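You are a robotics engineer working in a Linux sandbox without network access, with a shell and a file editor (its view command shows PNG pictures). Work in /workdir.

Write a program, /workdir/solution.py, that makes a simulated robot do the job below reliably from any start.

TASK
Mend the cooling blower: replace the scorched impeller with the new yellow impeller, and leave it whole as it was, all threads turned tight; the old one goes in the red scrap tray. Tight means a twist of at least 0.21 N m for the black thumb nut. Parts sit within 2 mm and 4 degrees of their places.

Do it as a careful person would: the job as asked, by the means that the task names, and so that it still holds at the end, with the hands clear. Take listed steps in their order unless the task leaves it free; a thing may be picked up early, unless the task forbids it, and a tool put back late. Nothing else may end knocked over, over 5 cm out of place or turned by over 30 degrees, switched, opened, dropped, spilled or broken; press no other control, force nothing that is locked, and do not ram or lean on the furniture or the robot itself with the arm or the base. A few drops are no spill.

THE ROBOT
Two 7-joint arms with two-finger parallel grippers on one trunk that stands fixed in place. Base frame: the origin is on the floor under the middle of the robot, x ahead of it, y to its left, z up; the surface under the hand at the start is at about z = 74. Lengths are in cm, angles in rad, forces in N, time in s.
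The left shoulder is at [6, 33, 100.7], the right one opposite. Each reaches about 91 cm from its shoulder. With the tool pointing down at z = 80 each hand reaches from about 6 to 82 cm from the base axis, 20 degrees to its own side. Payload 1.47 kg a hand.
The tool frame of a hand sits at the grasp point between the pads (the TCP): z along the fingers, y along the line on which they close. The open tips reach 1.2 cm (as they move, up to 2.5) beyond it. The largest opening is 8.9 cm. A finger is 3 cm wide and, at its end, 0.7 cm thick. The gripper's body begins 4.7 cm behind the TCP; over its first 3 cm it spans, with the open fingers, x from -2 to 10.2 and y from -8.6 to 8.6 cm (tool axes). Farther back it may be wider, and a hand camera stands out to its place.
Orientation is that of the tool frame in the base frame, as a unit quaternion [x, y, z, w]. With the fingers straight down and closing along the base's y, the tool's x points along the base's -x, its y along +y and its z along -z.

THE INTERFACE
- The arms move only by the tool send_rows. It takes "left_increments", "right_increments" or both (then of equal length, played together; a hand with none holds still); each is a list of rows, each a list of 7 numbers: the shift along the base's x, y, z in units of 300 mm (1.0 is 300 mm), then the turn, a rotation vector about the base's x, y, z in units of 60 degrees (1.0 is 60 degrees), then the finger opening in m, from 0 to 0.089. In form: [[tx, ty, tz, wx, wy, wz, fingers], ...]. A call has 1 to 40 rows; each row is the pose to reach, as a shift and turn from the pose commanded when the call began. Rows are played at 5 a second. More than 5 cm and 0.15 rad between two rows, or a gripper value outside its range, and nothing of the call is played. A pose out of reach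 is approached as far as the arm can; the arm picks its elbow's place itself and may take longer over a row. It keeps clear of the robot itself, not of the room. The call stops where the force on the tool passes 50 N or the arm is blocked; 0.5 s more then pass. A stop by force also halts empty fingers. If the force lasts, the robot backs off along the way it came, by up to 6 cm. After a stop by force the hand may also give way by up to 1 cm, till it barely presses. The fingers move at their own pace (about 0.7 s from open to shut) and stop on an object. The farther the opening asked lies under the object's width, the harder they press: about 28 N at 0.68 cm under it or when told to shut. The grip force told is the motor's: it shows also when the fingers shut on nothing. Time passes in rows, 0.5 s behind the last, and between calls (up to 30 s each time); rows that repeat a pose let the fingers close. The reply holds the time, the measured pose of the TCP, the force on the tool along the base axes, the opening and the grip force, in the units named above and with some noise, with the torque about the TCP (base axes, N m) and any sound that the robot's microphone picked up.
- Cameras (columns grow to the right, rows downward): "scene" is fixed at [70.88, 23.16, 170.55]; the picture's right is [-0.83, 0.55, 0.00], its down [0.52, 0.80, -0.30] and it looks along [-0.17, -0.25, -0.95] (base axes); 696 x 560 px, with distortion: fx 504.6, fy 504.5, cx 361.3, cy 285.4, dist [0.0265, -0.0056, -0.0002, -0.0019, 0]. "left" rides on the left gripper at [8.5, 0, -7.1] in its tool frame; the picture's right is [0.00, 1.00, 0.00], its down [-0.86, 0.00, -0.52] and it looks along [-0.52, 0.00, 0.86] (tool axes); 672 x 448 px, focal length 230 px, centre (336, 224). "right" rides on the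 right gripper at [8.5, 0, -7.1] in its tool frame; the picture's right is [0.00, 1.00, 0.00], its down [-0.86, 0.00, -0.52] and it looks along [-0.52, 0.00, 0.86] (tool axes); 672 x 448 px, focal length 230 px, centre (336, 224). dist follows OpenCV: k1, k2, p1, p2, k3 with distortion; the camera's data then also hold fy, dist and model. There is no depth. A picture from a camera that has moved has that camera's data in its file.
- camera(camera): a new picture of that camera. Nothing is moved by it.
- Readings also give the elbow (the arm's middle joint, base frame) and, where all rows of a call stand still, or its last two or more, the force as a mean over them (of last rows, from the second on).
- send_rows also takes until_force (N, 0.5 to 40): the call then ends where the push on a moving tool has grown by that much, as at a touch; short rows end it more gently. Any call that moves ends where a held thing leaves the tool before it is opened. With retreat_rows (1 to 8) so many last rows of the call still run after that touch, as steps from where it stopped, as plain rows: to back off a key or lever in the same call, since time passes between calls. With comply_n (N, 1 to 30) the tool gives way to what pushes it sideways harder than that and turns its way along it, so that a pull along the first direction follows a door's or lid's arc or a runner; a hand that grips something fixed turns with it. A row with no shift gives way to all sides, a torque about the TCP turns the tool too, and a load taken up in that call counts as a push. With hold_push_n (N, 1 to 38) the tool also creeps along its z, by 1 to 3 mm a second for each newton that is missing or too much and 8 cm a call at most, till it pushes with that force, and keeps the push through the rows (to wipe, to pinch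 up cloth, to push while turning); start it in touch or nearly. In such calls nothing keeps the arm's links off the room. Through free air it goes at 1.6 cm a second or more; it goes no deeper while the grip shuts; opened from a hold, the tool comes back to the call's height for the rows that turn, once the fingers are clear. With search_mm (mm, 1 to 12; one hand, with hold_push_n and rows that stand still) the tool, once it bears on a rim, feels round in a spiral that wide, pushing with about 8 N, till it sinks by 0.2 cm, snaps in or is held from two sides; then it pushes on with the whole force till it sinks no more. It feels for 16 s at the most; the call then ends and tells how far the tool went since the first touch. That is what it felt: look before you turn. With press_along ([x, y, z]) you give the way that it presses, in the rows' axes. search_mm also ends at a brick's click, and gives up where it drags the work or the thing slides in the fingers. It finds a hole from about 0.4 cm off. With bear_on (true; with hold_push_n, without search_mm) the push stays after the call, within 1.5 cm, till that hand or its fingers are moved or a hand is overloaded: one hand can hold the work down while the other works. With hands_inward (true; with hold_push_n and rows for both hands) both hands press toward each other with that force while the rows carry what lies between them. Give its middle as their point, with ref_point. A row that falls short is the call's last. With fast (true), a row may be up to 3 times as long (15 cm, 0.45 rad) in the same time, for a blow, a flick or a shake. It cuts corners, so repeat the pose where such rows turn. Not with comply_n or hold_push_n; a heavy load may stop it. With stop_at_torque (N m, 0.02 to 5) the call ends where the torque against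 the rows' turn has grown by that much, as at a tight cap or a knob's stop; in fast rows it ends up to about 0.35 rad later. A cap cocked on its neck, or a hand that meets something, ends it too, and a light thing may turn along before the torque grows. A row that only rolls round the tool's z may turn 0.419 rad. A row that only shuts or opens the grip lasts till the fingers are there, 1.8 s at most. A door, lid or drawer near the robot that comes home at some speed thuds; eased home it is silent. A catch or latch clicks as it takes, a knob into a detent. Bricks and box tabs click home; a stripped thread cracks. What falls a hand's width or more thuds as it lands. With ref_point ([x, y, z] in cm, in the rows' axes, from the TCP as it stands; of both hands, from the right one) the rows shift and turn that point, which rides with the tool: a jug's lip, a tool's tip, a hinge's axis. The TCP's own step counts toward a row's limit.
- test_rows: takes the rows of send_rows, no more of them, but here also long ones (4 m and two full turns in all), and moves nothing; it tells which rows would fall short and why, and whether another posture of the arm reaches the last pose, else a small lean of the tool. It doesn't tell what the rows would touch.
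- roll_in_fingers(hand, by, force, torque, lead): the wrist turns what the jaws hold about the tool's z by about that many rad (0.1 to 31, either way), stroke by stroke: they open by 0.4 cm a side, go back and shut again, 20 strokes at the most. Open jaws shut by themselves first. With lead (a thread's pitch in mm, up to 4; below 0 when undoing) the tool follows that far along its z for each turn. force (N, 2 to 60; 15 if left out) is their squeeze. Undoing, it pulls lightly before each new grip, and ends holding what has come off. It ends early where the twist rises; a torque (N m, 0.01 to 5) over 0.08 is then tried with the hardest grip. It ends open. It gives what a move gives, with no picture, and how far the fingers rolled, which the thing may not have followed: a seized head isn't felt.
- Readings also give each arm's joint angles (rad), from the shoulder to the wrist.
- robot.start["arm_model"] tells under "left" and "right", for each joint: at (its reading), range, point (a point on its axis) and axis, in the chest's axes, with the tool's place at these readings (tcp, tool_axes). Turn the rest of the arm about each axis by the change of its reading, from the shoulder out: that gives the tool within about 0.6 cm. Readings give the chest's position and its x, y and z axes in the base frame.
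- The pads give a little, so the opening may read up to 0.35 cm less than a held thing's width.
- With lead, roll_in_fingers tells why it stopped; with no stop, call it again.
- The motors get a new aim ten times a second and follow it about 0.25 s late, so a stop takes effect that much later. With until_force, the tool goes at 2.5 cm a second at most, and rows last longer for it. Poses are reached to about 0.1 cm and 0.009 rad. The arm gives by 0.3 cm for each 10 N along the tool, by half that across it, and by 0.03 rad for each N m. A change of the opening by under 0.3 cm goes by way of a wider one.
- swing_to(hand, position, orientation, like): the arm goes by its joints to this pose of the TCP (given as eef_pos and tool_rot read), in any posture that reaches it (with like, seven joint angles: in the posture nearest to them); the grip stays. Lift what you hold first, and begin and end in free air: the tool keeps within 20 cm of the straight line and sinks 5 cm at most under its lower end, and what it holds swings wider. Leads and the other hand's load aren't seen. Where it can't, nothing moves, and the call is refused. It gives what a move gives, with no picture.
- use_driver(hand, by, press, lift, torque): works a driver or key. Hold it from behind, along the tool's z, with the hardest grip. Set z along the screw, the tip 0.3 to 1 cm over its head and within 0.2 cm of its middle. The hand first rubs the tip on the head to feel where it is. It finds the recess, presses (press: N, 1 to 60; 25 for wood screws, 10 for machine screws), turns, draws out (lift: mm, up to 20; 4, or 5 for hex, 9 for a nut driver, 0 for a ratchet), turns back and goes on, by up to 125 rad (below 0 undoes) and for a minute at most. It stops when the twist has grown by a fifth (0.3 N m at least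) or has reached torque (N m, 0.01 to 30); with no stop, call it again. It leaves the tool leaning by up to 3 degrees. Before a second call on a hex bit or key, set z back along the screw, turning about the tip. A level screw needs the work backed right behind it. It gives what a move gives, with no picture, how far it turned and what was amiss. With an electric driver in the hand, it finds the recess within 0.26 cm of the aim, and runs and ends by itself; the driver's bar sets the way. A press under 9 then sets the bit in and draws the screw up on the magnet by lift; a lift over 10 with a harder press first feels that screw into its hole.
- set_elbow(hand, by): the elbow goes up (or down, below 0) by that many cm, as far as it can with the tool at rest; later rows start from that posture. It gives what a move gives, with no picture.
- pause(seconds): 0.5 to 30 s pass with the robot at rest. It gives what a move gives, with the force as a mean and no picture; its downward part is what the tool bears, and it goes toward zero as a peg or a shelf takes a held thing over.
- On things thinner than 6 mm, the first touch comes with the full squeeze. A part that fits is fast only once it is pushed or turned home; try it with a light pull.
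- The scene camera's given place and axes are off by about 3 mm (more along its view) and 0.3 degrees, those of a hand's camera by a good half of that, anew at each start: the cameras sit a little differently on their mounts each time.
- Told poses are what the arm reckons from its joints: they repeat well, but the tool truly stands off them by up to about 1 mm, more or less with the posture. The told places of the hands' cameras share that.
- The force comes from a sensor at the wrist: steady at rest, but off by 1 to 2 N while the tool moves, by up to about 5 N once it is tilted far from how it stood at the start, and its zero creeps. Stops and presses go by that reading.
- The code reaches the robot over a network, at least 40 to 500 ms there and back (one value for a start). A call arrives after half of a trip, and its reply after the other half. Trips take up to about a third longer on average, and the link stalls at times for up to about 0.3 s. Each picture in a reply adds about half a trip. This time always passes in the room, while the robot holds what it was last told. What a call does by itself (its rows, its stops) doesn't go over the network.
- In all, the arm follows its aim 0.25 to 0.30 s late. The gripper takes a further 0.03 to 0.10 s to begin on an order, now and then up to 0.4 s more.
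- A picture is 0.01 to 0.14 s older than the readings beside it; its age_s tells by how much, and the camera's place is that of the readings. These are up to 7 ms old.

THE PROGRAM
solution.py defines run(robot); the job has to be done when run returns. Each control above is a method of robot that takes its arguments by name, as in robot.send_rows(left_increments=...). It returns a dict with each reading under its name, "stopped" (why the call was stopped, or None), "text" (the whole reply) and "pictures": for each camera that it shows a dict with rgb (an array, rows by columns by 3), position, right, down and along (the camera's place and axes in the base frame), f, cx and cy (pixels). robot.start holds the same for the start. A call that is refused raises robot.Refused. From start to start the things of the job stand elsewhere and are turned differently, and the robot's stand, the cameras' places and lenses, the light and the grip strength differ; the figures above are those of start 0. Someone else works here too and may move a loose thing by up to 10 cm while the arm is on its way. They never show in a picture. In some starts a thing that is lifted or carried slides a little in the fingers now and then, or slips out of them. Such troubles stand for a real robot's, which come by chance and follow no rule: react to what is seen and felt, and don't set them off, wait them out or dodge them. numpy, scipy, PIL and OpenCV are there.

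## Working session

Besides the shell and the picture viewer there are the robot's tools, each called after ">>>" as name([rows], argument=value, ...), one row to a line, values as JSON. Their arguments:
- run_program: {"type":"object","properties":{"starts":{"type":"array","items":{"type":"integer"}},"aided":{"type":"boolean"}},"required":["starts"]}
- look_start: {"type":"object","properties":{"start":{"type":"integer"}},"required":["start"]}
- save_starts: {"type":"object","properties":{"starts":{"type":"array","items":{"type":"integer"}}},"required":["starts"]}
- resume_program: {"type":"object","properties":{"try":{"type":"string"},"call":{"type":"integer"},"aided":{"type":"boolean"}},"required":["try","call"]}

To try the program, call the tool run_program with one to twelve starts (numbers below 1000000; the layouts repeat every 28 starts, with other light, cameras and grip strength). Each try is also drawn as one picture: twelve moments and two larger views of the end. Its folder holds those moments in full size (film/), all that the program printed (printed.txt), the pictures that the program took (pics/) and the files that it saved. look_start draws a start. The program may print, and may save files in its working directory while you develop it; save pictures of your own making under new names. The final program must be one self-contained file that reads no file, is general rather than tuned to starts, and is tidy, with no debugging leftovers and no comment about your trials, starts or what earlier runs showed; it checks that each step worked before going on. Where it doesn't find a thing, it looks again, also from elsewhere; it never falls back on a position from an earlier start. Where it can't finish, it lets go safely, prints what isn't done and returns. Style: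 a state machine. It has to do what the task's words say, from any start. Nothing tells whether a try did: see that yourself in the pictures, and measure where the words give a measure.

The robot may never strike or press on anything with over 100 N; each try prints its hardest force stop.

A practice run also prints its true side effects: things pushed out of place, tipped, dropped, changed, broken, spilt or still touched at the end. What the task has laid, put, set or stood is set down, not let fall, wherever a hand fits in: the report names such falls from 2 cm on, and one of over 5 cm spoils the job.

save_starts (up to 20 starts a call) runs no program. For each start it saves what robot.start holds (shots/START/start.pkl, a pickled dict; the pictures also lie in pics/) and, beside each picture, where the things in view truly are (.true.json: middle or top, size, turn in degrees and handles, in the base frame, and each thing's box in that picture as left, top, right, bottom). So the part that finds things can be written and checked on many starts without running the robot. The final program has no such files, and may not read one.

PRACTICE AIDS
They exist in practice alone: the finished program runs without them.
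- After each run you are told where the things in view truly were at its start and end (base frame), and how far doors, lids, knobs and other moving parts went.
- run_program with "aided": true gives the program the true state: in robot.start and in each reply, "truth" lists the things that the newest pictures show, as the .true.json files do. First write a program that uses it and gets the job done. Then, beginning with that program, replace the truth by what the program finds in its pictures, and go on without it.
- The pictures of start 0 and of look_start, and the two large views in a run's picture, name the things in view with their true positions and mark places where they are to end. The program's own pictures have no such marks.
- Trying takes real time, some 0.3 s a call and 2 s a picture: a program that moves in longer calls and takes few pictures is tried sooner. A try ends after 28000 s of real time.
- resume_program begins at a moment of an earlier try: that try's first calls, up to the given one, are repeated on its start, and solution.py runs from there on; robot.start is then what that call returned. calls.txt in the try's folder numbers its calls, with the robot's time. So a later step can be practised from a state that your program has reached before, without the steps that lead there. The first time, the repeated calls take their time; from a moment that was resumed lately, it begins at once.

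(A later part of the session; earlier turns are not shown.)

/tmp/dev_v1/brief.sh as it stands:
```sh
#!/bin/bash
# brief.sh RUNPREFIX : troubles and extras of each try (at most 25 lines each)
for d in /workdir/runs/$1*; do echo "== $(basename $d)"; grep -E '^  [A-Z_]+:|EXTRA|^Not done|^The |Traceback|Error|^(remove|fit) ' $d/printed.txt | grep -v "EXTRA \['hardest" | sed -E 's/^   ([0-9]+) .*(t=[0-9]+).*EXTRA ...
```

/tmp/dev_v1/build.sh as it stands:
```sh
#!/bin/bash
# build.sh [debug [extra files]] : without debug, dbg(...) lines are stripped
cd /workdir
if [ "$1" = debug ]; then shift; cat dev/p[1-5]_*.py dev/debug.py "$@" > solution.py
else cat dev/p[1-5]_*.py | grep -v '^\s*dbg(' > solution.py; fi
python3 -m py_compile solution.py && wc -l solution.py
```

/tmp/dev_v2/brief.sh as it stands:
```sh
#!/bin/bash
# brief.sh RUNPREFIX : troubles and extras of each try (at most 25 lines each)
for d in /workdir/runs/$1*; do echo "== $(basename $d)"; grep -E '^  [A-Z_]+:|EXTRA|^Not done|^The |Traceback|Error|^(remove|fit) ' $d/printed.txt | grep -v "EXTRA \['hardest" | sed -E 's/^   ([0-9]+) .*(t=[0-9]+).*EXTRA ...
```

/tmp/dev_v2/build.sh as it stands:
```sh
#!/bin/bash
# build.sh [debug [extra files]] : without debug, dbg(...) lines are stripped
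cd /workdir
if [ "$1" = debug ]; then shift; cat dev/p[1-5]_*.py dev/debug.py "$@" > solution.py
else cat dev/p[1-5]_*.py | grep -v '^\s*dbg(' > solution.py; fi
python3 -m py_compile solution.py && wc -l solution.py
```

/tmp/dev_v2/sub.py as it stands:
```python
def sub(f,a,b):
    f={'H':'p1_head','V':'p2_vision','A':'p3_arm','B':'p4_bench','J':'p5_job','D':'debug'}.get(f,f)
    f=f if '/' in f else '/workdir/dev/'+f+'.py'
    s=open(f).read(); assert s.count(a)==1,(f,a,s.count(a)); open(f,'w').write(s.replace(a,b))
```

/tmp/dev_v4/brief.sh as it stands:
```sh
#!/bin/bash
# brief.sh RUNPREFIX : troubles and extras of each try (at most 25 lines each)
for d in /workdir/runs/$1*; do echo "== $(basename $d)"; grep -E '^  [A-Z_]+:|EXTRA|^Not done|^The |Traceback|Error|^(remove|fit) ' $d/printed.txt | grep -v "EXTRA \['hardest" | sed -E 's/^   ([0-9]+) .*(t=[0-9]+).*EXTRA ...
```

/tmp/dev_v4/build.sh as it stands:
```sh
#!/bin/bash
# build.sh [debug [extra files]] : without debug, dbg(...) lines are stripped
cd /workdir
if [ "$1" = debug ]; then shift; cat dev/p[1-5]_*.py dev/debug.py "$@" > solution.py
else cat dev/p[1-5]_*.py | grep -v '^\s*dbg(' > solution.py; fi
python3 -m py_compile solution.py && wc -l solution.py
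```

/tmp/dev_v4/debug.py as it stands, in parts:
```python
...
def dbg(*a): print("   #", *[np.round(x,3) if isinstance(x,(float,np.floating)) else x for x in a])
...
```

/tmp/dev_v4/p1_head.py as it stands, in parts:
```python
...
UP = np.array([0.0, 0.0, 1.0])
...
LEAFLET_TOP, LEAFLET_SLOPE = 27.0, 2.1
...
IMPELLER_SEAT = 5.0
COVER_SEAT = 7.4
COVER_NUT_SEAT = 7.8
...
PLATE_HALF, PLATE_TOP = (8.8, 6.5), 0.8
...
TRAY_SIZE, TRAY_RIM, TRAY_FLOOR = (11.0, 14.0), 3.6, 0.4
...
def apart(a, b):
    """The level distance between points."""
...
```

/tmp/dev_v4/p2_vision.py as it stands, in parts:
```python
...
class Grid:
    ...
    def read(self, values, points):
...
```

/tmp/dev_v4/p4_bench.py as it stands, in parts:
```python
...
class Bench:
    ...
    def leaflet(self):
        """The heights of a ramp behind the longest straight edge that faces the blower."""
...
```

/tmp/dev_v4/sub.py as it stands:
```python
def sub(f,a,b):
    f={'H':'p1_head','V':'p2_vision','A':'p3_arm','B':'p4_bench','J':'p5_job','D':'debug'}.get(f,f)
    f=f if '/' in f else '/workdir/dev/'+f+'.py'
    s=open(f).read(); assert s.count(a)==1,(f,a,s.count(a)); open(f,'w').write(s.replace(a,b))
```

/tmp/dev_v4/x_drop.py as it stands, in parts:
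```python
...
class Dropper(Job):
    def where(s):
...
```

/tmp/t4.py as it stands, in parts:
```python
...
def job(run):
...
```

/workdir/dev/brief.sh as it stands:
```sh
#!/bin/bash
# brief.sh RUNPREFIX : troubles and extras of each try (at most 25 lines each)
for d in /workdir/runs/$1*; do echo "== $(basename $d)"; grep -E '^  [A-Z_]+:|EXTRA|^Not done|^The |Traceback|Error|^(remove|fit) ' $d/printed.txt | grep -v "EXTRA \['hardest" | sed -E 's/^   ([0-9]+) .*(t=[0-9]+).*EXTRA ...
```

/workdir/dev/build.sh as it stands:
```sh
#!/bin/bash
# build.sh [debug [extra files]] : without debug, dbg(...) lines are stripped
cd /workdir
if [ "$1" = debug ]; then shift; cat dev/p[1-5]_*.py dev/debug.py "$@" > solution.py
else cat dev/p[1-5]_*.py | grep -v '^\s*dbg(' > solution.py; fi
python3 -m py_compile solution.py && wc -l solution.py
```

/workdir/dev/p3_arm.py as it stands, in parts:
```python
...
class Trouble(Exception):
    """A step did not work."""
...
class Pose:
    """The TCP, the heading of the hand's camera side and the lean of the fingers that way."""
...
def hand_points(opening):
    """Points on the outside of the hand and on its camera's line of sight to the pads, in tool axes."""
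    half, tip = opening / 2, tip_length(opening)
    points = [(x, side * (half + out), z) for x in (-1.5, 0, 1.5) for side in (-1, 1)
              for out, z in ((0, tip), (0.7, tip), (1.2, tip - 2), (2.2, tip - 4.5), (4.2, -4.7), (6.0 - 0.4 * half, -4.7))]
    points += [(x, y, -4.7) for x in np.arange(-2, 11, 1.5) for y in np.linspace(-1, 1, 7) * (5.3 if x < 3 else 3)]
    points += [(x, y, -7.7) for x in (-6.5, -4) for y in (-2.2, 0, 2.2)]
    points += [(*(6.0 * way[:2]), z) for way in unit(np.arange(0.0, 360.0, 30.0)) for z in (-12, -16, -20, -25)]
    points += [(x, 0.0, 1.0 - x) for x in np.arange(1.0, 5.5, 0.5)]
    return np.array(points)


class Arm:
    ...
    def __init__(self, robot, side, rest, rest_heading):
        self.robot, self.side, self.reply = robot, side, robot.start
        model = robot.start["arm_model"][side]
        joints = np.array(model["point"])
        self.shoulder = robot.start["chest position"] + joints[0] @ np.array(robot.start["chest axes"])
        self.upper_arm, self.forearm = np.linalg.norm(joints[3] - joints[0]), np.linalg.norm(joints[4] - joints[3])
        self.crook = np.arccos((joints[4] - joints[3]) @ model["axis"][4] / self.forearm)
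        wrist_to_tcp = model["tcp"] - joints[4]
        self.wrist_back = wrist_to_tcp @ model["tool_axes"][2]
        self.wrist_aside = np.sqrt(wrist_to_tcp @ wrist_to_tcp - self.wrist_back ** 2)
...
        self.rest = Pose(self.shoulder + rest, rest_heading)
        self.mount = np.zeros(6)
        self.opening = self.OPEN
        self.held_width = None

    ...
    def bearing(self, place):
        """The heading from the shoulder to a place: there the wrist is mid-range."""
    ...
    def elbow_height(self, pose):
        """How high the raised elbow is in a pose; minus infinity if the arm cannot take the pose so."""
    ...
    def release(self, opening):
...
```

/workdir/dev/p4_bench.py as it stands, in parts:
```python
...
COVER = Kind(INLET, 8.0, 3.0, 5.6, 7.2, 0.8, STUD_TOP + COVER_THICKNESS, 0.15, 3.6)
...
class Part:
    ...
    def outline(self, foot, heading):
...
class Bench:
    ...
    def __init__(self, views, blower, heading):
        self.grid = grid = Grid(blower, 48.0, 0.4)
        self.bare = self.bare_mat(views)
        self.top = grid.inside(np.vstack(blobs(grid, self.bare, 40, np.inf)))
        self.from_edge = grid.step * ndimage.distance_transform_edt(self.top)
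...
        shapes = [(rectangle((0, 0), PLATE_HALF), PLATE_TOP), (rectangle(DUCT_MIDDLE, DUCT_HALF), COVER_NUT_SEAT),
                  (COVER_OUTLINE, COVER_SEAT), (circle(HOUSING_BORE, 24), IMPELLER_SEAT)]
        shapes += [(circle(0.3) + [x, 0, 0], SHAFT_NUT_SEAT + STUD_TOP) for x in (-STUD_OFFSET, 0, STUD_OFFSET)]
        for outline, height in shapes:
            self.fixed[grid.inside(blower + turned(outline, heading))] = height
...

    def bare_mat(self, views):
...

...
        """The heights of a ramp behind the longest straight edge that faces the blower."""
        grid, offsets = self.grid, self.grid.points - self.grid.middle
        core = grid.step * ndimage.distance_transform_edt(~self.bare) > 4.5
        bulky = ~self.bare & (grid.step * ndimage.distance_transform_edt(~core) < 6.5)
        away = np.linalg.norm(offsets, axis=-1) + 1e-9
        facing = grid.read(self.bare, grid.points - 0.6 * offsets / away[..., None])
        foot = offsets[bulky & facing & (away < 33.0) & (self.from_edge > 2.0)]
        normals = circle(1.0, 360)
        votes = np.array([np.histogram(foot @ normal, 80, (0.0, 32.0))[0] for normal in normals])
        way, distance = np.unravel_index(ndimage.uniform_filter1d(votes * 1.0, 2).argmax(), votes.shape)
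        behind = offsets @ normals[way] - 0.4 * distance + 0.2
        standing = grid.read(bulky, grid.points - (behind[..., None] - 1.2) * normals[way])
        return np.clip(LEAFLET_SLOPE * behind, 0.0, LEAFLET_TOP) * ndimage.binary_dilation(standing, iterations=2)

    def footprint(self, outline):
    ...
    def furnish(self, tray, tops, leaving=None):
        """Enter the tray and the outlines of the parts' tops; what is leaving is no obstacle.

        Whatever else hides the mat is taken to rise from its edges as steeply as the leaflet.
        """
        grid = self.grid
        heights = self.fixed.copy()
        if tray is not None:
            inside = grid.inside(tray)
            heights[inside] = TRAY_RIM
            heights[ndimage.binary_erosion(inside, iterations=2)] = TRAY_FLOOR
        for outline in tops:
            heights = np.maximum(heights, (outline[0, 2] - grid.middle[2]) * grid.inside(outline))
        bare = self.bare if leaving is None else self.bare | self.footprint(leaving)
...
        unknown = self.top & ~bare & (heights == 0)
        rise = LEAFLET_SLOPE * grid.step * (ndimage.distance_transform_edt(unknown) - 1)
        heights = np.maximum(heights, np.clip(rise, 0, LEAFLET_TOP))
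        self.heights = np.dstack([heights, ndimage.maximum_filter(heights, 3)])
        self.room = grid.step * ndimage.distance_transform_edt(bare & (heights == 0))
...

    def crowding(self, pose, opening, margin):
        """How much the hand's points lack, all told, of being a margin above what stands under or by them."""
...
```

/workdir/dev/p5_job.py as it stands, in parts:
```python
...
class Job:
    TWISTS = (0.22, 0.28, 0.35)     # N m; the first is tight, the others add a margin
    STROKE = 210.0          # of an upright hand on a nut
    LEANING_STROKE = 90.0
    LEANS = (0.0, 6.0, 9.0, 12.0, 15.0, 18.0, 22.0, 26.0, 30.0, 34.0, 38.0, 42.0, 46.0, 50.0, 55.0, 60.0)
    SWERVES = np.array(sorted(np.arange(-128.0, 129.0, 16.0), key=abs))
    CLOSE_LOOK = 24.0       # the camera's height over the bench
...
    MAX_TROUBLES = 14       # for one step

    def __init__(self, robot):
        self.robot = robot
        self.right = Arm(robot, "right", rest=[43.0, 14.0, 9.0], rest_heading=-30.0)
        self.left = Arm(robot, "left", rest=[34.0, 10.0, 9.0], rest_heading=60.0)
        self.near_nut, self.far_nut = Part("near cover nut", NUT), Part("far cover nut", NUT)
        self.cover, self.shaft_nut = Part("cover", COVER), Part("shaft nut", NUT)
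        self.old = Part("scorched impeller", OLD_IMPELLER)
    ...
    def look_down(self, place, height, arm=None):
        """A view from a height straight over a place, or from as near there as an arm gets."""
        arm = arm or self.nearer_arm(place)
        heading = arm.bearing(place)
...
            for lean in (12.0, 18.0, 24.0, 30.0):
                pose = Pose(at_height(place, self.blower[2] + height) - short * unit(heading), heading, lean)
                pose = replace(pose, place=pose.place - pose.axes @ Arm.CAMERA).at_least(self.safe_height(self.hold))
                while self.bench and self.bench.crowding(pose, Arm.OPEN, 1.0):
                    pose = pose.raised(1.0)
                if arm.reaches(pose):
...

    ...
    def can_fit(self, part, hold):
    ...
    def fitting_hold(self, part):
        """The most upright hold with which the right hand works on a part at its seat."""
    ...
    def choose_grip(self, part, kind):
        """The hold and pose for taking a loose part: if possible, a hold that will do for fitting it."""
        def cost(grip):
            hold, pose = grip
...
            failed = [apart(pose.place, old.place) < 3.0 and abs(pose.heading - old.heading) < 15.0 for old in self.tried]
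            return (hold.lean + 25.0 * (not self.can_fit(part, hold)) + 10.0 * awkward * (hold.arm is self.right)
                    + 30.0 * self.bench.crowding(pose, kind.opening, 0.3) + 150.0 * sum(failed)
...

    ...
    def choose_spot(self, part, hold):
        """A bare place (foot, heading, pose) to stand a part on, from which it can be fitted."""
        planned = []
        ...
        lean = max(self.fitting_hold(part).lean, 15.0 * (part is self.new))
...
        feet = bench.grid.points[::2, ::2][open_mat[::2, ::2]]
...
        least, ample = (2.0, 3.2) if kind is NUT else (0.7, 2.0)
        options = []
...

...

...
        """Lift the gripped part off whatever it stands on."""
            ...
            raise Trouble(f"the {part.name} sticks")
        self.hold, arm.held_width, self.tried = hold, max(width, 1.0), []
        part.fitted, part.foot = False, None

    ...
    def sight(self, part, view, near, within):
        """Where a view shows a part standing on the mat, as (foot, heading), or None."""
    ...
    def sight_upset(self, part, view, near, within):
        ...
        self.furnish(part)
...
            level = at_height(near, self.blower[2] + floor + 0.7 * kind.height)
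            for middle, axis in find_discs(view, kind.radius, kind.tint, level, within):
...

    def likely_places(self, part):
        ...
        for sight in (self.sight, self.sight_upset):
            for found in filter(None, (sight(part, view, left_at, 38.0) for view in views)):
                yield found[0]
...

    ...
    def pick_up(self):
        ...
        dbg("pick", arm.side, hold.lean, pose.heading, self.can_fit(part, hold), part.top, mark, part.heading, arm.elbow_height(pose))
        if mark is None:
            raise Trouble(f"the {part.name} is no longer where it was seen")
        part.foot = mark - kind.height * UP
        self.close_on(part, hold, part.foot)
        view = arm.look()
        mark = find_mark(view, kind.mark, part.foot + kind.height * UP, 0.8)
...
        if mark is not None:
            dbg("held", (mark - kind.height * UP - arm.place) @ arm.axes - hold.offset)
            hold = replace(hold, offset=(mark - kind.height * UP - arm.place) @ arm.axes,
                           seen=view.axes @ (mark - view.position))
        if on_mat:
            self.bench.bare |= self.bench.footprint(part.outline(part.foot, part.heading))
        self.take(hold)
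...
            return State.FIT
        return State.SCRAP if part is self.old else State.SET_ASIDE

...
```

```bash
cd /workdir && rm -rf /tmp/dev_v4 && cp -r dev /tmp/dev_v4 && python3 - <<'E'
import sys; sys.path.insert(0,'dev')
from sub import sub
sub('J','''        for short in np.arange(0.0, 60.0, 2.0):
''','''        for short in np.arange(min(apart(place, arm.shoulder) - self.NEAREST_LOOK, 0.0), 60.0, 2.0):
''')
sub('J','''    MAX_TROUBLES = 14 ''','''    NEAREST_LOOK = 52.0     # from a shoulder; any nearer, and the elbow swings out behind it
    NEAREST_GRIP = 38.0
    MAX_TROUBLES = 14 ''')
sub('J','''            low_elbow = max(self.blower[2] + LEAFLET_TOP + 8.0 - hold.arm.elbow_height(pose), 0.0)
''','''            awkward = max(self.blower[2] + LEAFLET_TOP + 8.0 - hold.arm.elbow_height(pose),
                          self.NEAREST_GRIP + hold.lean / 2 - apart(pose.place, hold.arm.shoulder), 0.0)
''')
sub('J','10.0 * low_elbow * (hold.arm','10.0 * awkward * (hold.arm')
sub('J','''        open_mat = (bench.room > min(kind.radius, 5.0)) & (apart(bench.grid.points, right.shoulder) < reach)
        feet = bench.grid.points[::2, ::2][open_mat[::2, ::2]]
        way = apart(feet, part.seat) + np.maximum(12.0 - bench.grid.read(bench.from_edge, feet), 0)
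''','''        stretch = apart(bench.grid.points, right.shoulder) - lean / 2
        open_mat = (bench.room > min(kind.radius, 5.0)) & (self.NEAREST_GRIP < stretch) & (stretch < right.reach)
        feet = bench.grid.points[::2, ::2][open_mat[::2, ::2]]
        way = (apart(feet, part.seat) + np.maximum(12.0 - bench.grid.read(bench.from_edge, feet), 0)
               + 3.0 * np.maximum(10.0 - bench.grid.read(bench.from_tall, feet), 0))
''')
sub('J','''        reach = right.upper_arm + right.forearm + right.wrist_aside + lean / 2
''','')
sub('A','''        self.rest = Pose(''','''        self.reach = self.upper_arm + self.forearm + self.wrist_aside
        self.rest = Pose(''')
sub('B','''        self.fixed = self.leaflet()
''','''        self.leaflet, self.fixed = self.find_leaflet(), np.zeros(self.bare.shape)
''')
sub('B','''        self.known = self.heights = self.room = None
''','''        self.known = self.heights = self.room = self.from_tall = None
''')
sub('B','    def leaflet(self):','    def find_leaflet(self):')
sub('B','''        unknown = self.top & ~bare & (heights == 0)
        rise = LEAFLET_SLOPE * grid.step * (ndimage.distance_transform_edt(unknown) - 1)
        self.known, heights = heights, np.maximum(heights, np.clip(rise, 0, LEAFLET_TOP))
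''','''        self.known, heights = np.where(self.leaflet > 0, np.inf, heights), np.maximum(heights, self.leaflet)
        unknown = self.top & ~bare & (heights == 0)
        rise = LEAFLET_SLOPE * grid.step * (ndimage.distance_transform_edt(unknown) - 1)
        heights = np.maximum(heights, np.clip(rise, 0, LEAFLET_TOP))
''')
sub('B','''bare & (heights == 0))

''','''bare & (heights == 0))
        self.from_tall = grid.step * ndimage.distance_transform_edt(heights < TRAY_RIM + 1.0)

''')
sub('J','''        floors = {0.0, TRAY_FLOOR, PLATE_TOP, IMPELLER_SEAT, COVER_NUT_SEAT, COVER_SEAT + COVER.height}
        for floor in floors if kind.tint else ():
''','''        for floor in (0.0, TRAY_FLOOR, PLATE_TOP, IMPELLER_SEAT, COVER_NUT_SEAT) if kind.tint else ():
''')
sub('J','sight(part, view, left_at, 30.0)','sight(part, view, left_at, 38.0)')
sub('J','''        if mark is None:
            arm.release(kind.opening)
            raise Trouble(f"the {part.name} is not seen between the fingers")
        if on_mat:
            self.bench.bare |= self.bench.footprint(part.outline(part.foot, part.heading))
        dbg("held", (mark - kind.height * UP - arm.place) @ arm.axes - hold.offset)
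        self.take(replace(hold, offset=(mark - kind.height * UP - arm.place) @ arm.axes,
                          twist=part.heading - arm.pose.heading), view.axes @ (mark - view.position))
        if self.action == "fit" and on_mat and self.can_fit(part, hold):
''','''        hold = replace(hold, twist=part.heading - arm.pose.heading)
        if mark is not None:
            dbg("held", (mark - kind.height * UP - arm.place) @ arm.axes - hold.offset)
            hold = replace(hold, offset=(mark - kind.height * UP - arm.place) @ arm.axes,
                           seen=view.axes @ (mark - view.position))
        if on_mat:
            self.bench.bare |= self.bench.footprint(part.outline(part.foot, part.heading))
        self.take(hold)
        if self.action == "fit" and on_mat and mark is not None and self.can_fit(part, hold):
''')
sub('J','def take(self, hold, seen=None):','def take(self, hold):')
sub('J','self.tried = replace(hold, seen=seen), max','self.tried = hold, max')
sub('A','''(2.2, tip - 4.5), (4.2, -4.7))]''','''(2.2, tip - 4.5), (4.2, -4.7), (6.0 - 0.4 * half, -4.7))]''')
E
dev/build.sh debug; cat > /tmp/t5.py <<'E'
import sys; sys.path.insert(0,'/tmp')
from t4 import *
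import glob,solution
solution.dbg=lambda *a:None
runs={}
for d in sorted(glob.glob('runs/01[0-9]_start*')):
    r=d.split('/')[1]; runs[int(r.split('start')[1])%28]=r
ims=[]
for s,r in sorted(runs.items()):
    try: j,trays=job(r)
    except Exception as e: print(s,r,'no',repr(e)); continue
    j.action='remove'; out=[]; t=time.time()
    for p in (j.near_nut,j.far_nut,j.cover,j.shaft_nut):
        j.part=p; h=j.fitting_hold(p)
        foot,hd,pose=j.choose_spot(p,h); ft=j.bench.grid.read(j.bench.from_tall,foot); fe=j.bench.grid.read(j.bench.from_edge,foot)
        p.foot,p.heading,p.fitted=foot,hd,False
        out.append(f"{(foot-j.blower)[:2].round(0)} t{ft:.0f} e{fe:.0f}")
    j.furnish(); H=j.bench.heights[...,0].copy()
    j.action='fit'; g=[]
    for p in (j.new,j.shaft_nut,j.cover,j.far_nut,j.near_nut):
        h,pose=j.choose_grip(p,p.kind); g.append(f"{h.arm.side[0]}{h.lean:.0f}/{pose.heading-h.arm.bearing(pose.place):.0f}/{j.bench.crowding(pose,p.kind.opening,1.0):.1f}")
        if h.arm is j.left:
            foot,_,_=j.choose_spot(p,h); g.append(f"->{(foot-j.blower)[:2].round(0)}")
        p.fitted=True; p.foot=None; p.heading=0.
    print(s,j.blower[:2].round(0),*out,'|',*g,round(time.time()-t,1))
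    im=cv2.applyColorMap(np.uint8(np.clip(np.sqrt(H/27)*255,0,255)),cv2.COLORMAP_JET); im[~j.bench.top]=0
    im=im[40:200,30:230].copy(); cv2.putText(im,str(s),(3,14),0,.5,(255,255,255)); ims.append(im)
while len(ims)%6: ims.append(ims[0]*0)
cv2.imwrite('/tmp/m.png',np.vstack([np.hstack(ims[i:i+6]) for i in range(0,len(ims),6)]))
E
python3 /tmp/t5.py
```

```text
1588 solution.py
1 [62. -3.] [-18.  14.] t16 e8 [-24.  14.] t21 e7 [-5. 14.] t10 e8 [-22. -11.] t6 e9 | r26/0/0.0 r0/-16/0.0 r0/49/0.0 r0/0/0.0 r0/0/0.0 0.7
2 [ 66. -13.] [-16. -11.] t10 e16 [-18.  14.] t16 e8 [-5. 14.] t10 e8 [-22. -10.] t12 e10 | r15/-0/0.0 r0/0/0.0 r0/58/0.0 r0/0/0.0 r0/0/0.0 0.7
3 [62. -3.] [-15. -12.] t10 e16 [-7. 14.] t10 e8 [  9. -14.] t10 e30 [-10. -17.] t10 e21 | r9/0/0.0 r0/0/0.0 r0/76/0.0 r0/0/0.0 r0/-32/0.0 0.7
4 [56. -3.] [-9. 13.] t10 e9 [ 2. 15.] t10 e7 [ 15. -10.] t11 e22 [-14. -10.] t9 e18 | r15/-0/0.0 r0/-48/0.0 r0/88/0.0 r0/0/0.0 r0/0/0.0 0.7
6 [62. -3.] [-18.  14.] t16 e8 [ 11. -10.] t8 e20 [-5. 14.] t10 e8 [  5. -11.] t6 e20 | r22/0/0.2 r0/-32/0.0 r0/49/0.0 r0/0/0.0 r0/0/0.0 0.7
7 [56. -8.] [-15. -10.] t10 e16 [ 12. -10.] t9 e30 [ 6. 14.] t10 e8 [-9. 13.] t10 e10 | r6/0/0.0 r0/0/0.0 r0/55/0.0 r0/0/0.0 r0/-48/0.0 0.7
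8 011_start8 no IndexError('list index out of range')
9 [62. -3.] [-18.  14.] t16 e8 [ 10. -10.] t6 e32 [-5. 14.] t10 e8 [-24.  14.] t21 e8 | r18/0/0.0 r0/0/0.0 r0/49/0.0 r0/16/0.1 r0/0/0.0 0.7
10 [62. -3.] [-18.  14.] t16 e8 [-24.  14.] t21 e7 [-5. 14.] t10 e8 [-13. -10.] t6 e18 | l26/0/0.0 ->[ 8. 11.] r0/96/0.0 r0/49/0.0 r0/0/0.0 r0/0/0.0 0.9
12 011_start12 no IndexError('list index out of range')
13 [66. -8.] [-26.   1.] t10 e5 [-26.   7.] t17 e5 [-17.  15.] t17 e7 [-27.  -5.] t5 e4 | r0/0/0.0 r0/-32/0.0 r0/47/0.0 r6/0/0.0 r0/0/0.0 0.8
14 [56. -8.] [-15. -10.] t10 e16 [16. -6.] t10 e28 [  9. -14.] t11 e33 [-9. 13.] t10 e9 | r30/0/0.0 r0/0/0.0 r0/79/0.0 r0/0/0.0 r0/-48/0.0 0.7
15 [62. -8.] [-18.   8.] t12 e13 [ 12. -10.] t10 e29 [-7. 14.] t10 e8 [  6. -13.] t8 e24 | r18/0/0.0 r0/0/0.0 r0/51/0.0 r0/0/0.0 r0/0/0.0 0.7
16 [62. -8.] [-18.  14.] t16 e8 [ 12. -10.] t10 e32 [-5. 14.] t10 e8 [  6. -12.] t7 e28 | r12/0/0.0 r0/-16/0.0 r0/52/0.0 r0/0/0.0 r0/0/0.0 0.7
17 [56. -3.] [-9. 13.] t10 e9 [14. -3.] t6 e25 [ 12. -13.] t10 e34 [-14. -12.] t9 e17 | r9/0/0.0 r0/-32/0.0 r0/75/0.0 r0/0/0.0 r0/0/0.0 0.8
18 [62. -8.] [-15. -10.] t10 e16 [ 12. -10.] t8 e32 [-5. 14.] t10 e8 [  6. -11.] t7 e33 | r22/0/0.0 r0/-32/0.0 r0/52/0.0 r0/0/0.0 r0/-32/0.0 0.7
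19 [62. -3.] [-13. -10.] t8 e18 [ 11. -10.] t9 e26 [-5. 14.] t10 e8 [  5. -12.] t6 e29 | r18/-0/0.0 r0/-32/0.0 r0/49/0.0 r0/0/0.0 r0/-48/0.0 0.7
20 [62. -8.] [-15. -10.] t10 e16 [ 1. 15.] t10 e7 [ 12. -13.] t10 e29 [-9. 13.] t10 e9 | r9/-0/0.0 r0/0/0.0 r0/80/0.0 r0/0/0.0 r0/-32/0.0 0.7
21 [ 66. -13.] [-9. 13.] t10 e9 [  8. -11.] t8 e24 [-14. -14.] t10 e18 [-1. 15.] t10 e7 | r15/0/0.0 r0/0/0.0 r0/83/0.0 r0/0/0.0 r0/0/0.0 0.7
22 [62. -3.] [-15. -12.] t10 e16 [-9. 13.] t10 e9 [  9. -14.] t11 e28 [-2. 15.] t10 e7 | r34/0/0.0 r0/0/0.0 r0/76/0.0 r0/0/0.0 r0/-32/0.0 0.7
23 [56. -8.] [-9. 13.] t10 e10 [17. -8.] t9 e16 [ 6. 14.] t10 e8 [-15.  14.] t14 e9 | r0/0/0.0 r0/0/0.0 r0/55/0.0 r0/0/0.0 r0/0/0.0 0.8
24 [ 56. -13.] [-9. 13.] t10 e10 [17. -2.] t9 e24 [ 7. 14.] t10 e9 [14.  6.] t8 e16 | r22/0/0.0 r0/0/0.0 r0/60/0.0 r0/0/0.0 r0/0/0.0 0.7
25 [62. -8.] [-14. -10.] t9 e16 [ 12. -10.] t8 e21 [-5. 14.] t10 e8 [-18.  14.] t16 e8 | l38/0/0.0 ->[11. 11.] r0/0/0.0 r0/52/0.0 r0/0/0.0 r0/-48/0.0 0.7
26 [ 62. -13.] [-15. -11.] t9 e16 [ 6. 11.] t7 e11 [-5. 14.] t10 e8 [-18.  14.] t16 e8 | r15/0/0.0 r0/0/0.0 r0/56/0.0 r0/0/0.0 r0/-32/0.0 0.7
```

View /tmp/m.png

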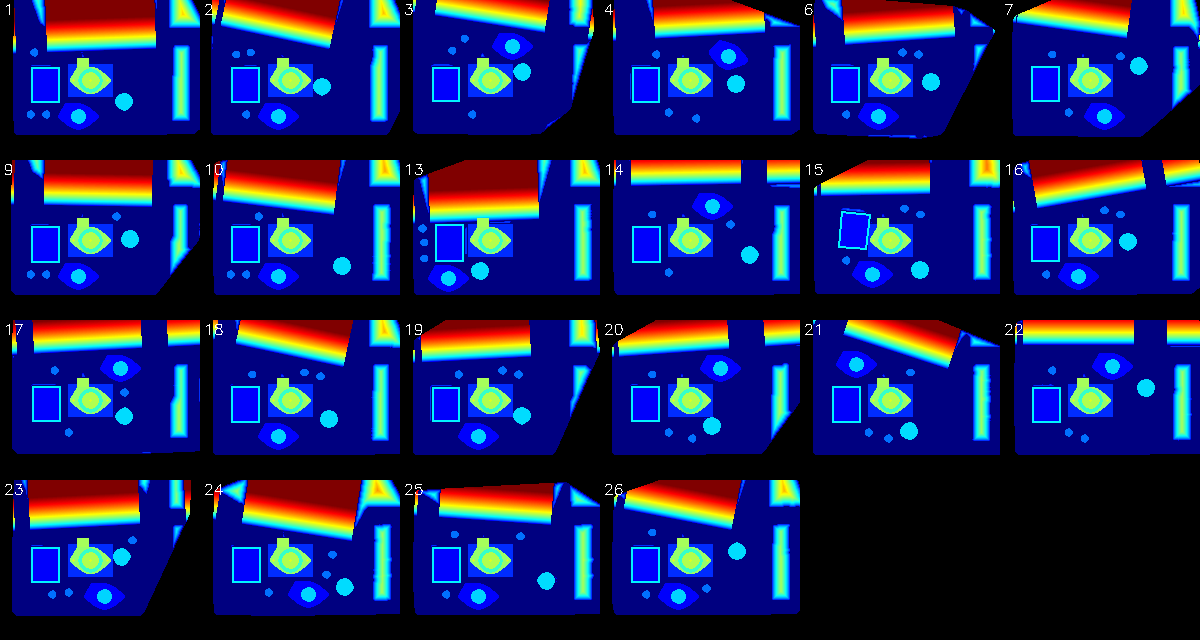

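```bash
cd /workdir; dev/build.sh debug
```

```text
1588 solution.py
```

>>> run_program(starts=[6,8,19,20,23,24,41,55,29,33,28,39], aided=true)

```text
start 6: the program ran to its end; ended at 971 s after 583 calls; force stops 0; side effects: none; picture: runs/014_start6/film.png
truly, at the start (base frame, cm): yellow impeller middle [77.6, -2.5, 75.6], turned -164.0 degrees; blower cover middle [61.5, -3.0, 82.9], turned 180.0 degrees; black thumb nut middle [61.5, -3.0, 82.9], turned -180.0 degrees; black thumb nut middle [68.3, -3.0, 82.5], turned -180.0 degrees; black thumb nut middle [54.7, -3.0, 82.5], turned -180.0 degrees; scrap tray top [43.8, -1.5, 74.4], turned 180.0 degrees; red scrap tray middle [43.8, -1.5, 75.8], turned 180.0 degrees; leaflet middle [65.0, -27.8, 87.3], turned 177.0 degrees
truly, at the end (base frame, cm): yellow impeller middle [61.5, -3.0, 80.6], turned -159.0 degrees; blower cover middle [61.6, -3.1, 82.9], turned 180.0 degrees; black thumb nut middle [61.5, -3.0, 82.9], turned -54.0 degrees; black thumb nut middle [68.3, -3.0, 82.5], turned 15.0 degrees; black thumb nut middle [54.7, -3.0, 82.5], turned 27.0 degrees; scorched impeller middle [43.7, -1.2, 76.0], turned -168.0 degrees; scrap tray top [43.8, -1.5, 74.4], turned 180.0 degrees; leaflet middle [65.0, -27.8, 87.3], turned 177.0 degrees; red scrap tray middle [43.8, -1.5, 75.8], turned 180.0 degrees

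start 8: the program ran to its end; ended at 1318 s after 687 calls; force stops 0; side effects: none; picture: runs/014_start8/film.png
truly, at the start (base frame, cm): yellow impeller middle [78.5, -13.5, 75.6], turned -176.0 degrees; blower cover middle [61.5, -8.0, 82.9], turned 180.0 degrees; black thumb nut middle [61.5, -8.0, 82.9], turned -180.0 degrees; black thumb nut middle [68.3, -8.0, 82.5], turned -180.0 degrees; black thumb nut middle [54.7, -8.0, 82.5], turned -180.0 degrees; scrap tray top [46.5, -11.4, 74.4], turned 1.0 degrees; leaflet middle [55.4, -30.9, 87.3], turned 177.0 degrees; red scrap tray middle [46.5, -11.4, 75.8], turned 1.0 degrees
truly, at the end (base frame, cm): yellow impeller middle [61.5, -8.0, 80.6], turned -150.0 degrees; blower cover middle [61.5, -8.0, 82.9], turned -180.0 degrees; black thumb nut middle [61.5, -8.0, 82.9], turned 22.0 degrees; black thumb nut middle [68.3, -8.0, 82.5], turned -29.0 degrees; black thumb nut middle [54.7, -8.0, 82.5], turned 43.0 degrees; scorched impeller middle [46.5, -11.3, 76.0], turned -176.0 degrees; scrap tray top [46.5, -11.4, 74.4], turned 0.0 degrees; leaflet middle [55.4, -30.9, 87.3], turned 177.0 degrees; red scrap tray middle [46.5, -11.4, 75.8], turned 0.0 degrees

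start 19: the program ran to its end; ended at 1009 s after 587 calls; force stops 0; side effects: none; picture: runs/014_start19/film.png
truly, at the start (base frame, cm): yellow impeller middle [74.2, 2.9, 75.6], turned 18.0 degrees; blower cover middle [61.5, -3.1, 82.9], turned 180.0 degrees; black thumb nut middle [61.5, -3.0, 82.9], turned 180.0 degrees; black thumb nut middle [68.3, -3.0, 82.5], turned 180.0 degrees; black thumb nut middle [54.7, -3.0, 82.5], turned 180.0 degrees; scorched impeller middle [61.5, -3.0, 80.6], turned 180.0 degrees; scrap tray top [43.8, -1.5, 74.4], turned 180.0 degrees; leaflet middle [56.1, -28.7, 87.3], turned 177.0 degrees; red scrap tray middle [43.8, -1.5, 75.8], turned 180.0 degrees
truly, at the end (base frame, cm): yellow impeller middle [61.5, -3.0, 80.6], turned 18.0 degrees; blower cover middle [61.5, -3.1, 82.9], turned 180.0 degrees; black thumb nut middle [61.5, -3.0, 82.9], turned -48.0 degrees; black thumb nut middle [68.3, -3.0, 82.5], turned 14.0 degrees; black thumb nut middle [54.7, -3.0, 82.5], turned 109.0 degrees; scorched impeller middle [44.1, -1.2, 76.0], turned -169.0 degrees; scrap tray top [43.8, -1.5, 74.4], turned 180.0 degrees; leaflet middle [56.1, -28.7, 87.3], turned 177.0 degrees; red scrap tray middle [43.8, -1.5, 75.8], turned 180.0 degrees

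start 20: the program ran to its end; ended at 1082 s after 601 calls; force stops 0; side effects: none; picture: runs/014_start20/film.png
truly, at the start (base frame, cm): yellow impeller middle [70.2, 1.9, 75.6], turned 60.0 degrees; blower cover middle [61.5, -8.1, 82.9], turned 180.0 degrees; black thumb nut middle [61.5, -8.0, 82.9], turned 180.0 degrees; black thumb nut middle [68.3, -8.0, 82.5], turned 180.0 degrees; black thumb nut middle [54.7, -8.0, 82.5], turned 180.0 degrees; scorched impeller middle [61.5, -8.0, 80.6], turned 180.0 degrees; scrap tray top [43.8, -6.5, 74.4], turned 180.0 degrees; leaflet middle [55.1, -36.3, 87.3], turned 176.0 degrees; red scrap tray middle [43.8, -6.5, 75.8], turned 180.0 degrees
truly, at the end (base frame, cm): yellow impeller middle [61.5, -8.0, 80.6], turned 56.0 degrees; blower cover middle [61.4, -8.1, 82.9], turned 180.0 degrees; black thumb nut middle [61.5, -8.0, 82.9], turned 51.0 degrees; black thumb nut middle [68.3, -8.0, 82.5], turned 39.0 degrees; black thumb nut middle [54.7, -8.0, 82.5], turned 92.0 degrees; scorched impeller middle [43.8, -6.3, 76.0], turned -169.0 degrees; scrap tray top [43.8, -6.5, 74.4], turned 180.0 degrees; leaflet middle [55.1, -36.3, 87.3], turned 176.0 degrees; red scrap tray middle [43.8, -6.5, 75.8], turned 180.0 degrees

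start 23: the program ran to its end; ended at 1301 s after 629 calls; force stops 0; side effects: none; picture: runs/014_start23/film.png
truly, at the start (base frame, cm): yellow impeller middle [68.8, -9.9, 75.6], turned -3.0 degrees; blower cover middle [56.5, -8.1, 82.9], turned 180.0 degrees; black thumb nut middle [56.5, -8.0, 82.9], turned 180.0 degrees; black thumb nut middle [63.3, -8.0, 82.5], turned 180.0 degrees; black thumb nut middle [49.7, -8.0, 82.5], turned 180.0 degrees; scorched impeller middle [56.5, -8.0, 80.6], turned 180.0 degrees; scrap tray top [38.8, -6.5, 74.4], turned 180.0 degrees; leaflet middle [54.5, -30.8, 87.3], turned 177.0 degrees; red scrap tray middle [38.8, -6.5, 75.8], turned 180.0 degrees
truly, at the end (base frame, cm): yellow impeller middle [56.5, -8.0, 80.6], turned 3.0 degrees; blower cover middle [56.5, -8.1, 82.9], turned 180.0 degrees; black thumb nut middle [56.5, -8.0, 82.9], turned 30.0 degrees; black thumb nut middle [63.3, -8.0, 82.5], turned 60.0 degrees; black thumb nut middle [49.7, -8.0, 82.5], turned -26.0 degrees; scorched impeller middle [38.9, -6.1, 76.0], turned -168.0 degrees; scrap tray top [38.8, -6.5, 74.4], turned 180.0 degrees; leaflet middle [54.5, -30.8, 87.3], turned 177.0 degrees; red scrap tray middle [38.8, -6.5, 75.8], turned 180.0 degrees

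start 24: the program ran to its end; ended at 1199 s after 597 calls; force stops 0; side effects: none; picture: runs/014_start24/film.png
truly, at the start (base frame, cm): yellow impeller middle [78.1, -2.5, 75.6], turned 77.0 degrees; blower cover middle [56.5, -13.1, 82.9], turned 180.0 degrees; black thumb nut middle [56.5, -13.0, 82.9], turned 180.0 degrees; black thumb nut middle [63.3, -13.0, 82.5], turned 180.0 degrees; black thumb nut middle [49.7, -13.0, 82.5], turned 180.0 degrees; scorched impeller middle [56.5, -13.0, 80.6], turned 180.0 degrees; scrap tray top [38.8, -11.5, 74.4], turned 180.0 degrees; leaflet middle [60.1, -33.6, 87.3], turned -171.0 degrees; red scrap tray middle [38.8, -11.5, 75.8], turned 180.0 degrees
truly, at the end (base frame, cm): yellow impeller middle [56.5, -13.0, 80.6], turned 75.0 degrees; blower cover middle [56.5, -13.1, 82.9], turned -180.0 degrees; black thumb nut middle [56.5, -13.0, 82.9], turned 45.0 degrees; black thumb nut middle [63.3, -13.0, 82.5], turned 61.0 degrees; black thumb nut middle [49.7, -13.0, 82.5], turned 45.0 degrees; scorched impeller middle [39.0, -11.2, 76.0], turned -168.0 degrees; scrap tray top [38.8, -11.5, 74.4], turned 180.0 degrees; leaflet middle [60.1, -33.6, 87.3], turned -171.0 degrees; red scrap tray middle [38.8, -11.5, 75.8], turned 180.0 degrees

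start 41: the program ran to its end; ended at 533 s after 313 calls; force stops 0; side effects: none; picture: runs/014_start41/film.png
truly, at the start (base frame, cm): yellow impeller middle [62.2, 4.0, 75.6], turned 57.0 degrees; blower cover middle [66.5, -8.1, 82.9], turned 180.0 degrees; black thumb nut middle [66.5, -8.0, 82.9], turned 180.0 degrees; black thumb nut middle [73.3, -8.0, 82.5], turned 180.0 degrees; black thumb nut middle [59.7, -8.0, 82.5], turned 180.0 degrees; scorched impeller middle [66.5, -8.0, 80.6], turned 180.0 degrees; scrap tray top [50.1, -7.1, 74.4], turned -180.0 degrees; red scrap tray middle [50.1, -7.1, 75.8], turned -180.0 degrees; leaflet middle [63.3, -25.7, 87.3], turned 180.0 degrees
truly, at the end (base frame, cm): yellow impeller middle [62.2, 4.0, 75.6], turned 57.0 degrees; blower cover middle [49.6, 7.2, 75.5], turned -180.0 degrees; black thumb nut middle [66.5, -8.0, 82.9], turned 180.0 degrees; black thumb nut middle [40.1, -2.3, 74.7], turned -179.0 degrees; black thumb nut middle [40.0, -7.9, 74.7], turned -26.0 degrees; scorched impeller middle [66.5, -8.0, 80.6], turned 180.0 degrees; scrap tray top [50.1, -7.1, 74.4], turned -180.0 degrees; leaflet middle [63.3, -25.7, 87.3], turned 180.0 degrees; red scrap tray middle [50.1, -7.1, 75.8], turned -180.0 degrees

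start 55: the program ran to its end; ended at 1238 s after 685 calls; force stops 0; side effects: none; picture: runs/014_start55/film.png
truly, at the start (base frame, cm): yellow impeller middle [63.1, 9.1, 75.6], turned -124.0 degrees; blower cover middle [66.5, -3.1, 82.9], turned 180.0 degrees; black thumb nut middle [66.5, -3.0, 82.9], turned 180.0 degrees; black thumb nut middle [73.3, -3.0, 82.5], turned 180.0 degrees; black thumb nut middle [59.7, -3.0, 82.5], turned 180.0 degrees; scorched impeller middle [66.5, -3.0, 80.6], turned 180.0 degrees; scrap tray top [48.8, -1.5, 74.4], turned 180.0 degrees; leaflet middle [65.5, -30.0, 87.3], turned 174.0 degrees; red scrap tray middle [48.8, -1.5, 75.8], turned 180.0 degrees
truly, at the end (base frame, cm): yellow impeller middle [66.5, -3.0, 80.6], turned -138.0 degrees; blower cover middle [66.5, -3.0, 82.9], turned 180.0 degrees; black thumb nut middle [66.5, -3.0, 82.9], turned -47.0 degrees; black thumb nut middle [73.3, -3.0, 82.5], turned -159.0 degrees; black thumb nut middle [59.7, -3.0, 82.5], turned 94.0 degrees; scorched impeller middle [49.0, -1.4, 76.0], turned -170.0 degrees; scrap tray top [48.8, -1.5, 74.4], turned 180.0 degrees; leaflet middle [65.5, -30.0, 87.3], turned 174.0 degrees; red scrap tray middle [48.8, -1.5, 75.8], turned 180.0 degrees

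start 29: the program ran to its end; ended at 1043 s after 598 calls; force stops 0; side effects: none; picture: runs/014_start29/film.png
truly, at the start (base frame, cm): yellow impeller middle [75.1, 5.2, 75.6], turned -158.0 degrees; blower cover middle [61.5, -3.1, 82.9], turned 180.0 degrees; black thumb nut middle [61.5, -3.0, 82.9], turned 180.0 degrees; black thumb nut middle [68.3, -3.0, 82.5], turned 180.0 degrees; black thumb nut middle [54.7, -3.0, 82.5], turned 180.0 degrees; scorched impeller middle [61.5, -3.0, 80.6], turned 180.0 degrees; scrap tray top [43.8, -1.5, 74.4], turned 180.0 degrees; leaflet middle [65.6, -24.9, 87.3], turned 179.0 degrees; red scrap tray middle [43.8, -1.5, 75.8], turned 180.0 degrees
truly, at the end (base frame, cm): yellow impeller middle [61.5, -3.0, 80.6], turned -159.0 degrees; blower cover middle [61.5, -3.0, 82.9], turned 180.0 degrees; black thumb nut middle [61.5, -3.0, 82.9], turned 55.0 degrees; black thumb nut middle [68.3, -3.0, 82.5], turned 20.0 degrees; black thumb nut middle [54.7, -3.0, 82.5], turned 17.0 degrees; scorched impeller middle [44.0, -1.3, 76.0], turned -169.0 degrees; scrap tray top [43.8, -1.5, 74.4], turned 180.0 degrees; leaflet middle [65.6, -24.9, 87.3], turned 179.0 degrees; red scrap tray middle [43.8, -1.5, 75.8], turned 180.0 degrees

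start 33: the program ran to its end; ended at 982 s after 608 calls; force stops 0; side effects: none; picture: runs/014_start33/film.png
truly, at the start (base frame, cm): yellow impeller middle [58.4, -1.0, 75.6], turned -9.0 degrees; blower cover middle [61.5, -13.1, 82.9], turned 180.0 degrees; black thumb nut middle [61.5, -13.0, 82.9], turned 180.0 degrees; black thumb nut middle [68.3, -13.0, 82.5], turned 180.0 degrees; black thumb nut middle [54.7, -13.0, 82.5], turned 180.0 degrees; scorched impeller middle [61.5, -13.0, 80.6], turned 180.0 degrees; scrap tray top [43.8, -11.5, 74.4], turned 180.0 degrees; red scrap tray middle [43.8, -11.5, 75.8], turned 180.0 degrees; leaflet middle [60.1, -41.7, 87.3], turned -176.0 degrees
truly, at the end (base frame, cm): yellow impeller middle [61.5, -13.0, 80.6], turned -20.0 degrees; blower cover middle [61.5, -13.0, 82.9], turned 180.0 degrees; black thumb nut middle [61.5, -13.0, 82.9], turned 48.0 degrees; black thumb nut middle [68.3, -13.0, 82.5], turned 42.0 degrees; black thumb nut middle [54.7, -13.0, 82.5], turned 57.0 degrees; scorched impeller middle [44.0, -11.4, 76.0], turned -170.0 degrees; scrap tray top [43.8, -11.5, 74.4], turned 180.0 degrees; red scrap tray middle [43.8, -11.5, 75.8], turned 180.0 degrees; leaflet middle [60.1, -41.7, 87.3], turned -176.0 degrees

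start 28: the program ran to its end; ended at 1032 s after 614 calls; force stops 0; side effects: none; picture: runs/014_start28/film.png
truly, at the start (base frame, cm): yellow impeller middle [76.4, 5.2, 75.6], turned 87.0 degrees; blower cover middle [61.5, -3.1, 82.9], turned 180.0 degrees; black thumb nut middle [61.5, -3.0, 82.9], turned 180.0 degrees; black thumb nut middle [68.3, -3.0, 82.5], turned 180.0 degrees; black thumb nut middle [54.7, -3.0, 82.5], turned 180.0 degrees; scorched impeller middle [61.5, -3.0, 80.6], turned 180.0 degrees; scrap tray top [43.8, -1.5, 74.4], turned 180.0 degrees; red scrap tray middle [43.8, -1.5, 75.8], turned 180.0 degrees; leaflet middle [64.5, -29.5, 87.3], turned -173.0 degrees
truly, at the end (base frame, cm): yellow impeller middle [61.5, -3.0, 80.6], turned 86.0 degrees; blower cover middle [61.5, -3.1, 82.9], turned 180.0 degrees; black thumb nut middle [61.5, -3.0, 82.9], turned -49.0 degrees; black thumb nut middle [68.3, -3.0, 82.5], turned 17.0 degrees; black thumb nut middle [54.7, -3.0, 82.5], turned 91.0 degrees; scorched impeller middle [43.8, -1.3, 76.0], turned -169.0 degrees; scrap tray top [43.8, -1.5, 74.4], turned 180.0 degrees; leaflet middle [64.5, -29.5, 87.3], turned -173.0 degrees; red scrap tray middle [43.8, -1.5, 75.8], turned 180.0 degrees

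start 39: the program ran to its end; ended at 1060 s after 586 calls; force stops 0; side effects: none; picture: runs/014_start39/film.png
truly, at the start (base frame, cm): yellow impeller middle [51.8, -0.6, 75.6], turned 107.0 degrees; blower cover middle [56.5, -13.1, 82.9], turned 180.0 degrees; black thumb nut middle [56.5, -13.0, 82.9], turned 180.0 degrees; black thumb nut middle [63.3, -13.0, 82.5], turned 180.0 degrees; black thumb nut middle [49.7, -13.0, 82.5], turned 180.0 degrees; scorched impeller middle [56.5, -13.0, 80.6], turned 180.0 degrees; scrap tray top [38.8, -11.5, 74.4], turned 180.0 degrees; red scrap tray middle [38.8, -11.5, 75.8], turned 180.0 degrees; leaflet middle [58.4, -46.5, 87.3], turned 180.0 degrees
truly, at the end (base frame, cm): yellow impeller middle [56.5, -13.0, 80.6], turned 94.0 degrees; blower cover middle [56.4, -13.0, 82.9], turned 180.0 degrees; black thumb nut middle [56.5, -13.0, 82.9], turned 45.0 degrees; black thumb nut middle [63.3, -13.0, 82.5], turned 61.0 degrees; black thumb nut middle [49.7, -13.0, 82.5], turned 55.0 degrees; scorched impeller middle [39.0, -11.2, 76.0], turned -168.0 degrees; scrap tray top [38.8, -11.5, 74.4], turned 180.0 degrees; red scrap tray middle [38.8, -11.5, 75.8], turned 180.0 degrees; leaflet middle [58.4, -46.5, 87.3], turned 180.0 degrees
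```

```bash
cd /workdir; dev/brief.sh 014 14; grep -h "tight at" runs/014_*/printed.txt | sort | uniq -c
```

```text
== 014_start19
The blower is mended.
== 014_start20
The blower is mended.
== 014_start23
 [fit the near cover nut]
  LOCATE: the fingers missed the near cover nut
The blower is mended.
== 014_start24
The blower is mended.
== 014_start28
 [fit the cover]
  SET_ASIDE: the cover has slid in the fingers
The blower is mended.
== 014_start29
 [remove the far cover nut]
  SET_ASIDE: it slipped out of the fingers
The blower is mended.
== 014_start33
 [remove the shaft nut]
  244 t=418 ['heard: thud']
  SET_ASIDE: it slipped out of the fingers
The blower is mended.
== 014_start39
The blower is mended.
== 014_start41
 [remove the shaft nut]
     14   UNSCREW: there is no room for the shaft nut
Not done: remove the shaft nut, remove the scorched impeller, fit the yellow impeller, fit the shaft nut, fit the cover, fit the far cover nut, fit th
== 014_start55
The blower is mended.
== 014_start6
The blower is mended.
== 014_start8
      2   FIND_BLOWER: the blower is not in view
 [fit the yellow impeller]
  SET_ASIDE: the yellow impeller has slid in the fingers
 [fit the cover]
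  SET_ASIDE: the cover has slid in the fingers
The blower is mended.
      5   tight at 0.28 N m
     28   tight at 0.35 N m
```

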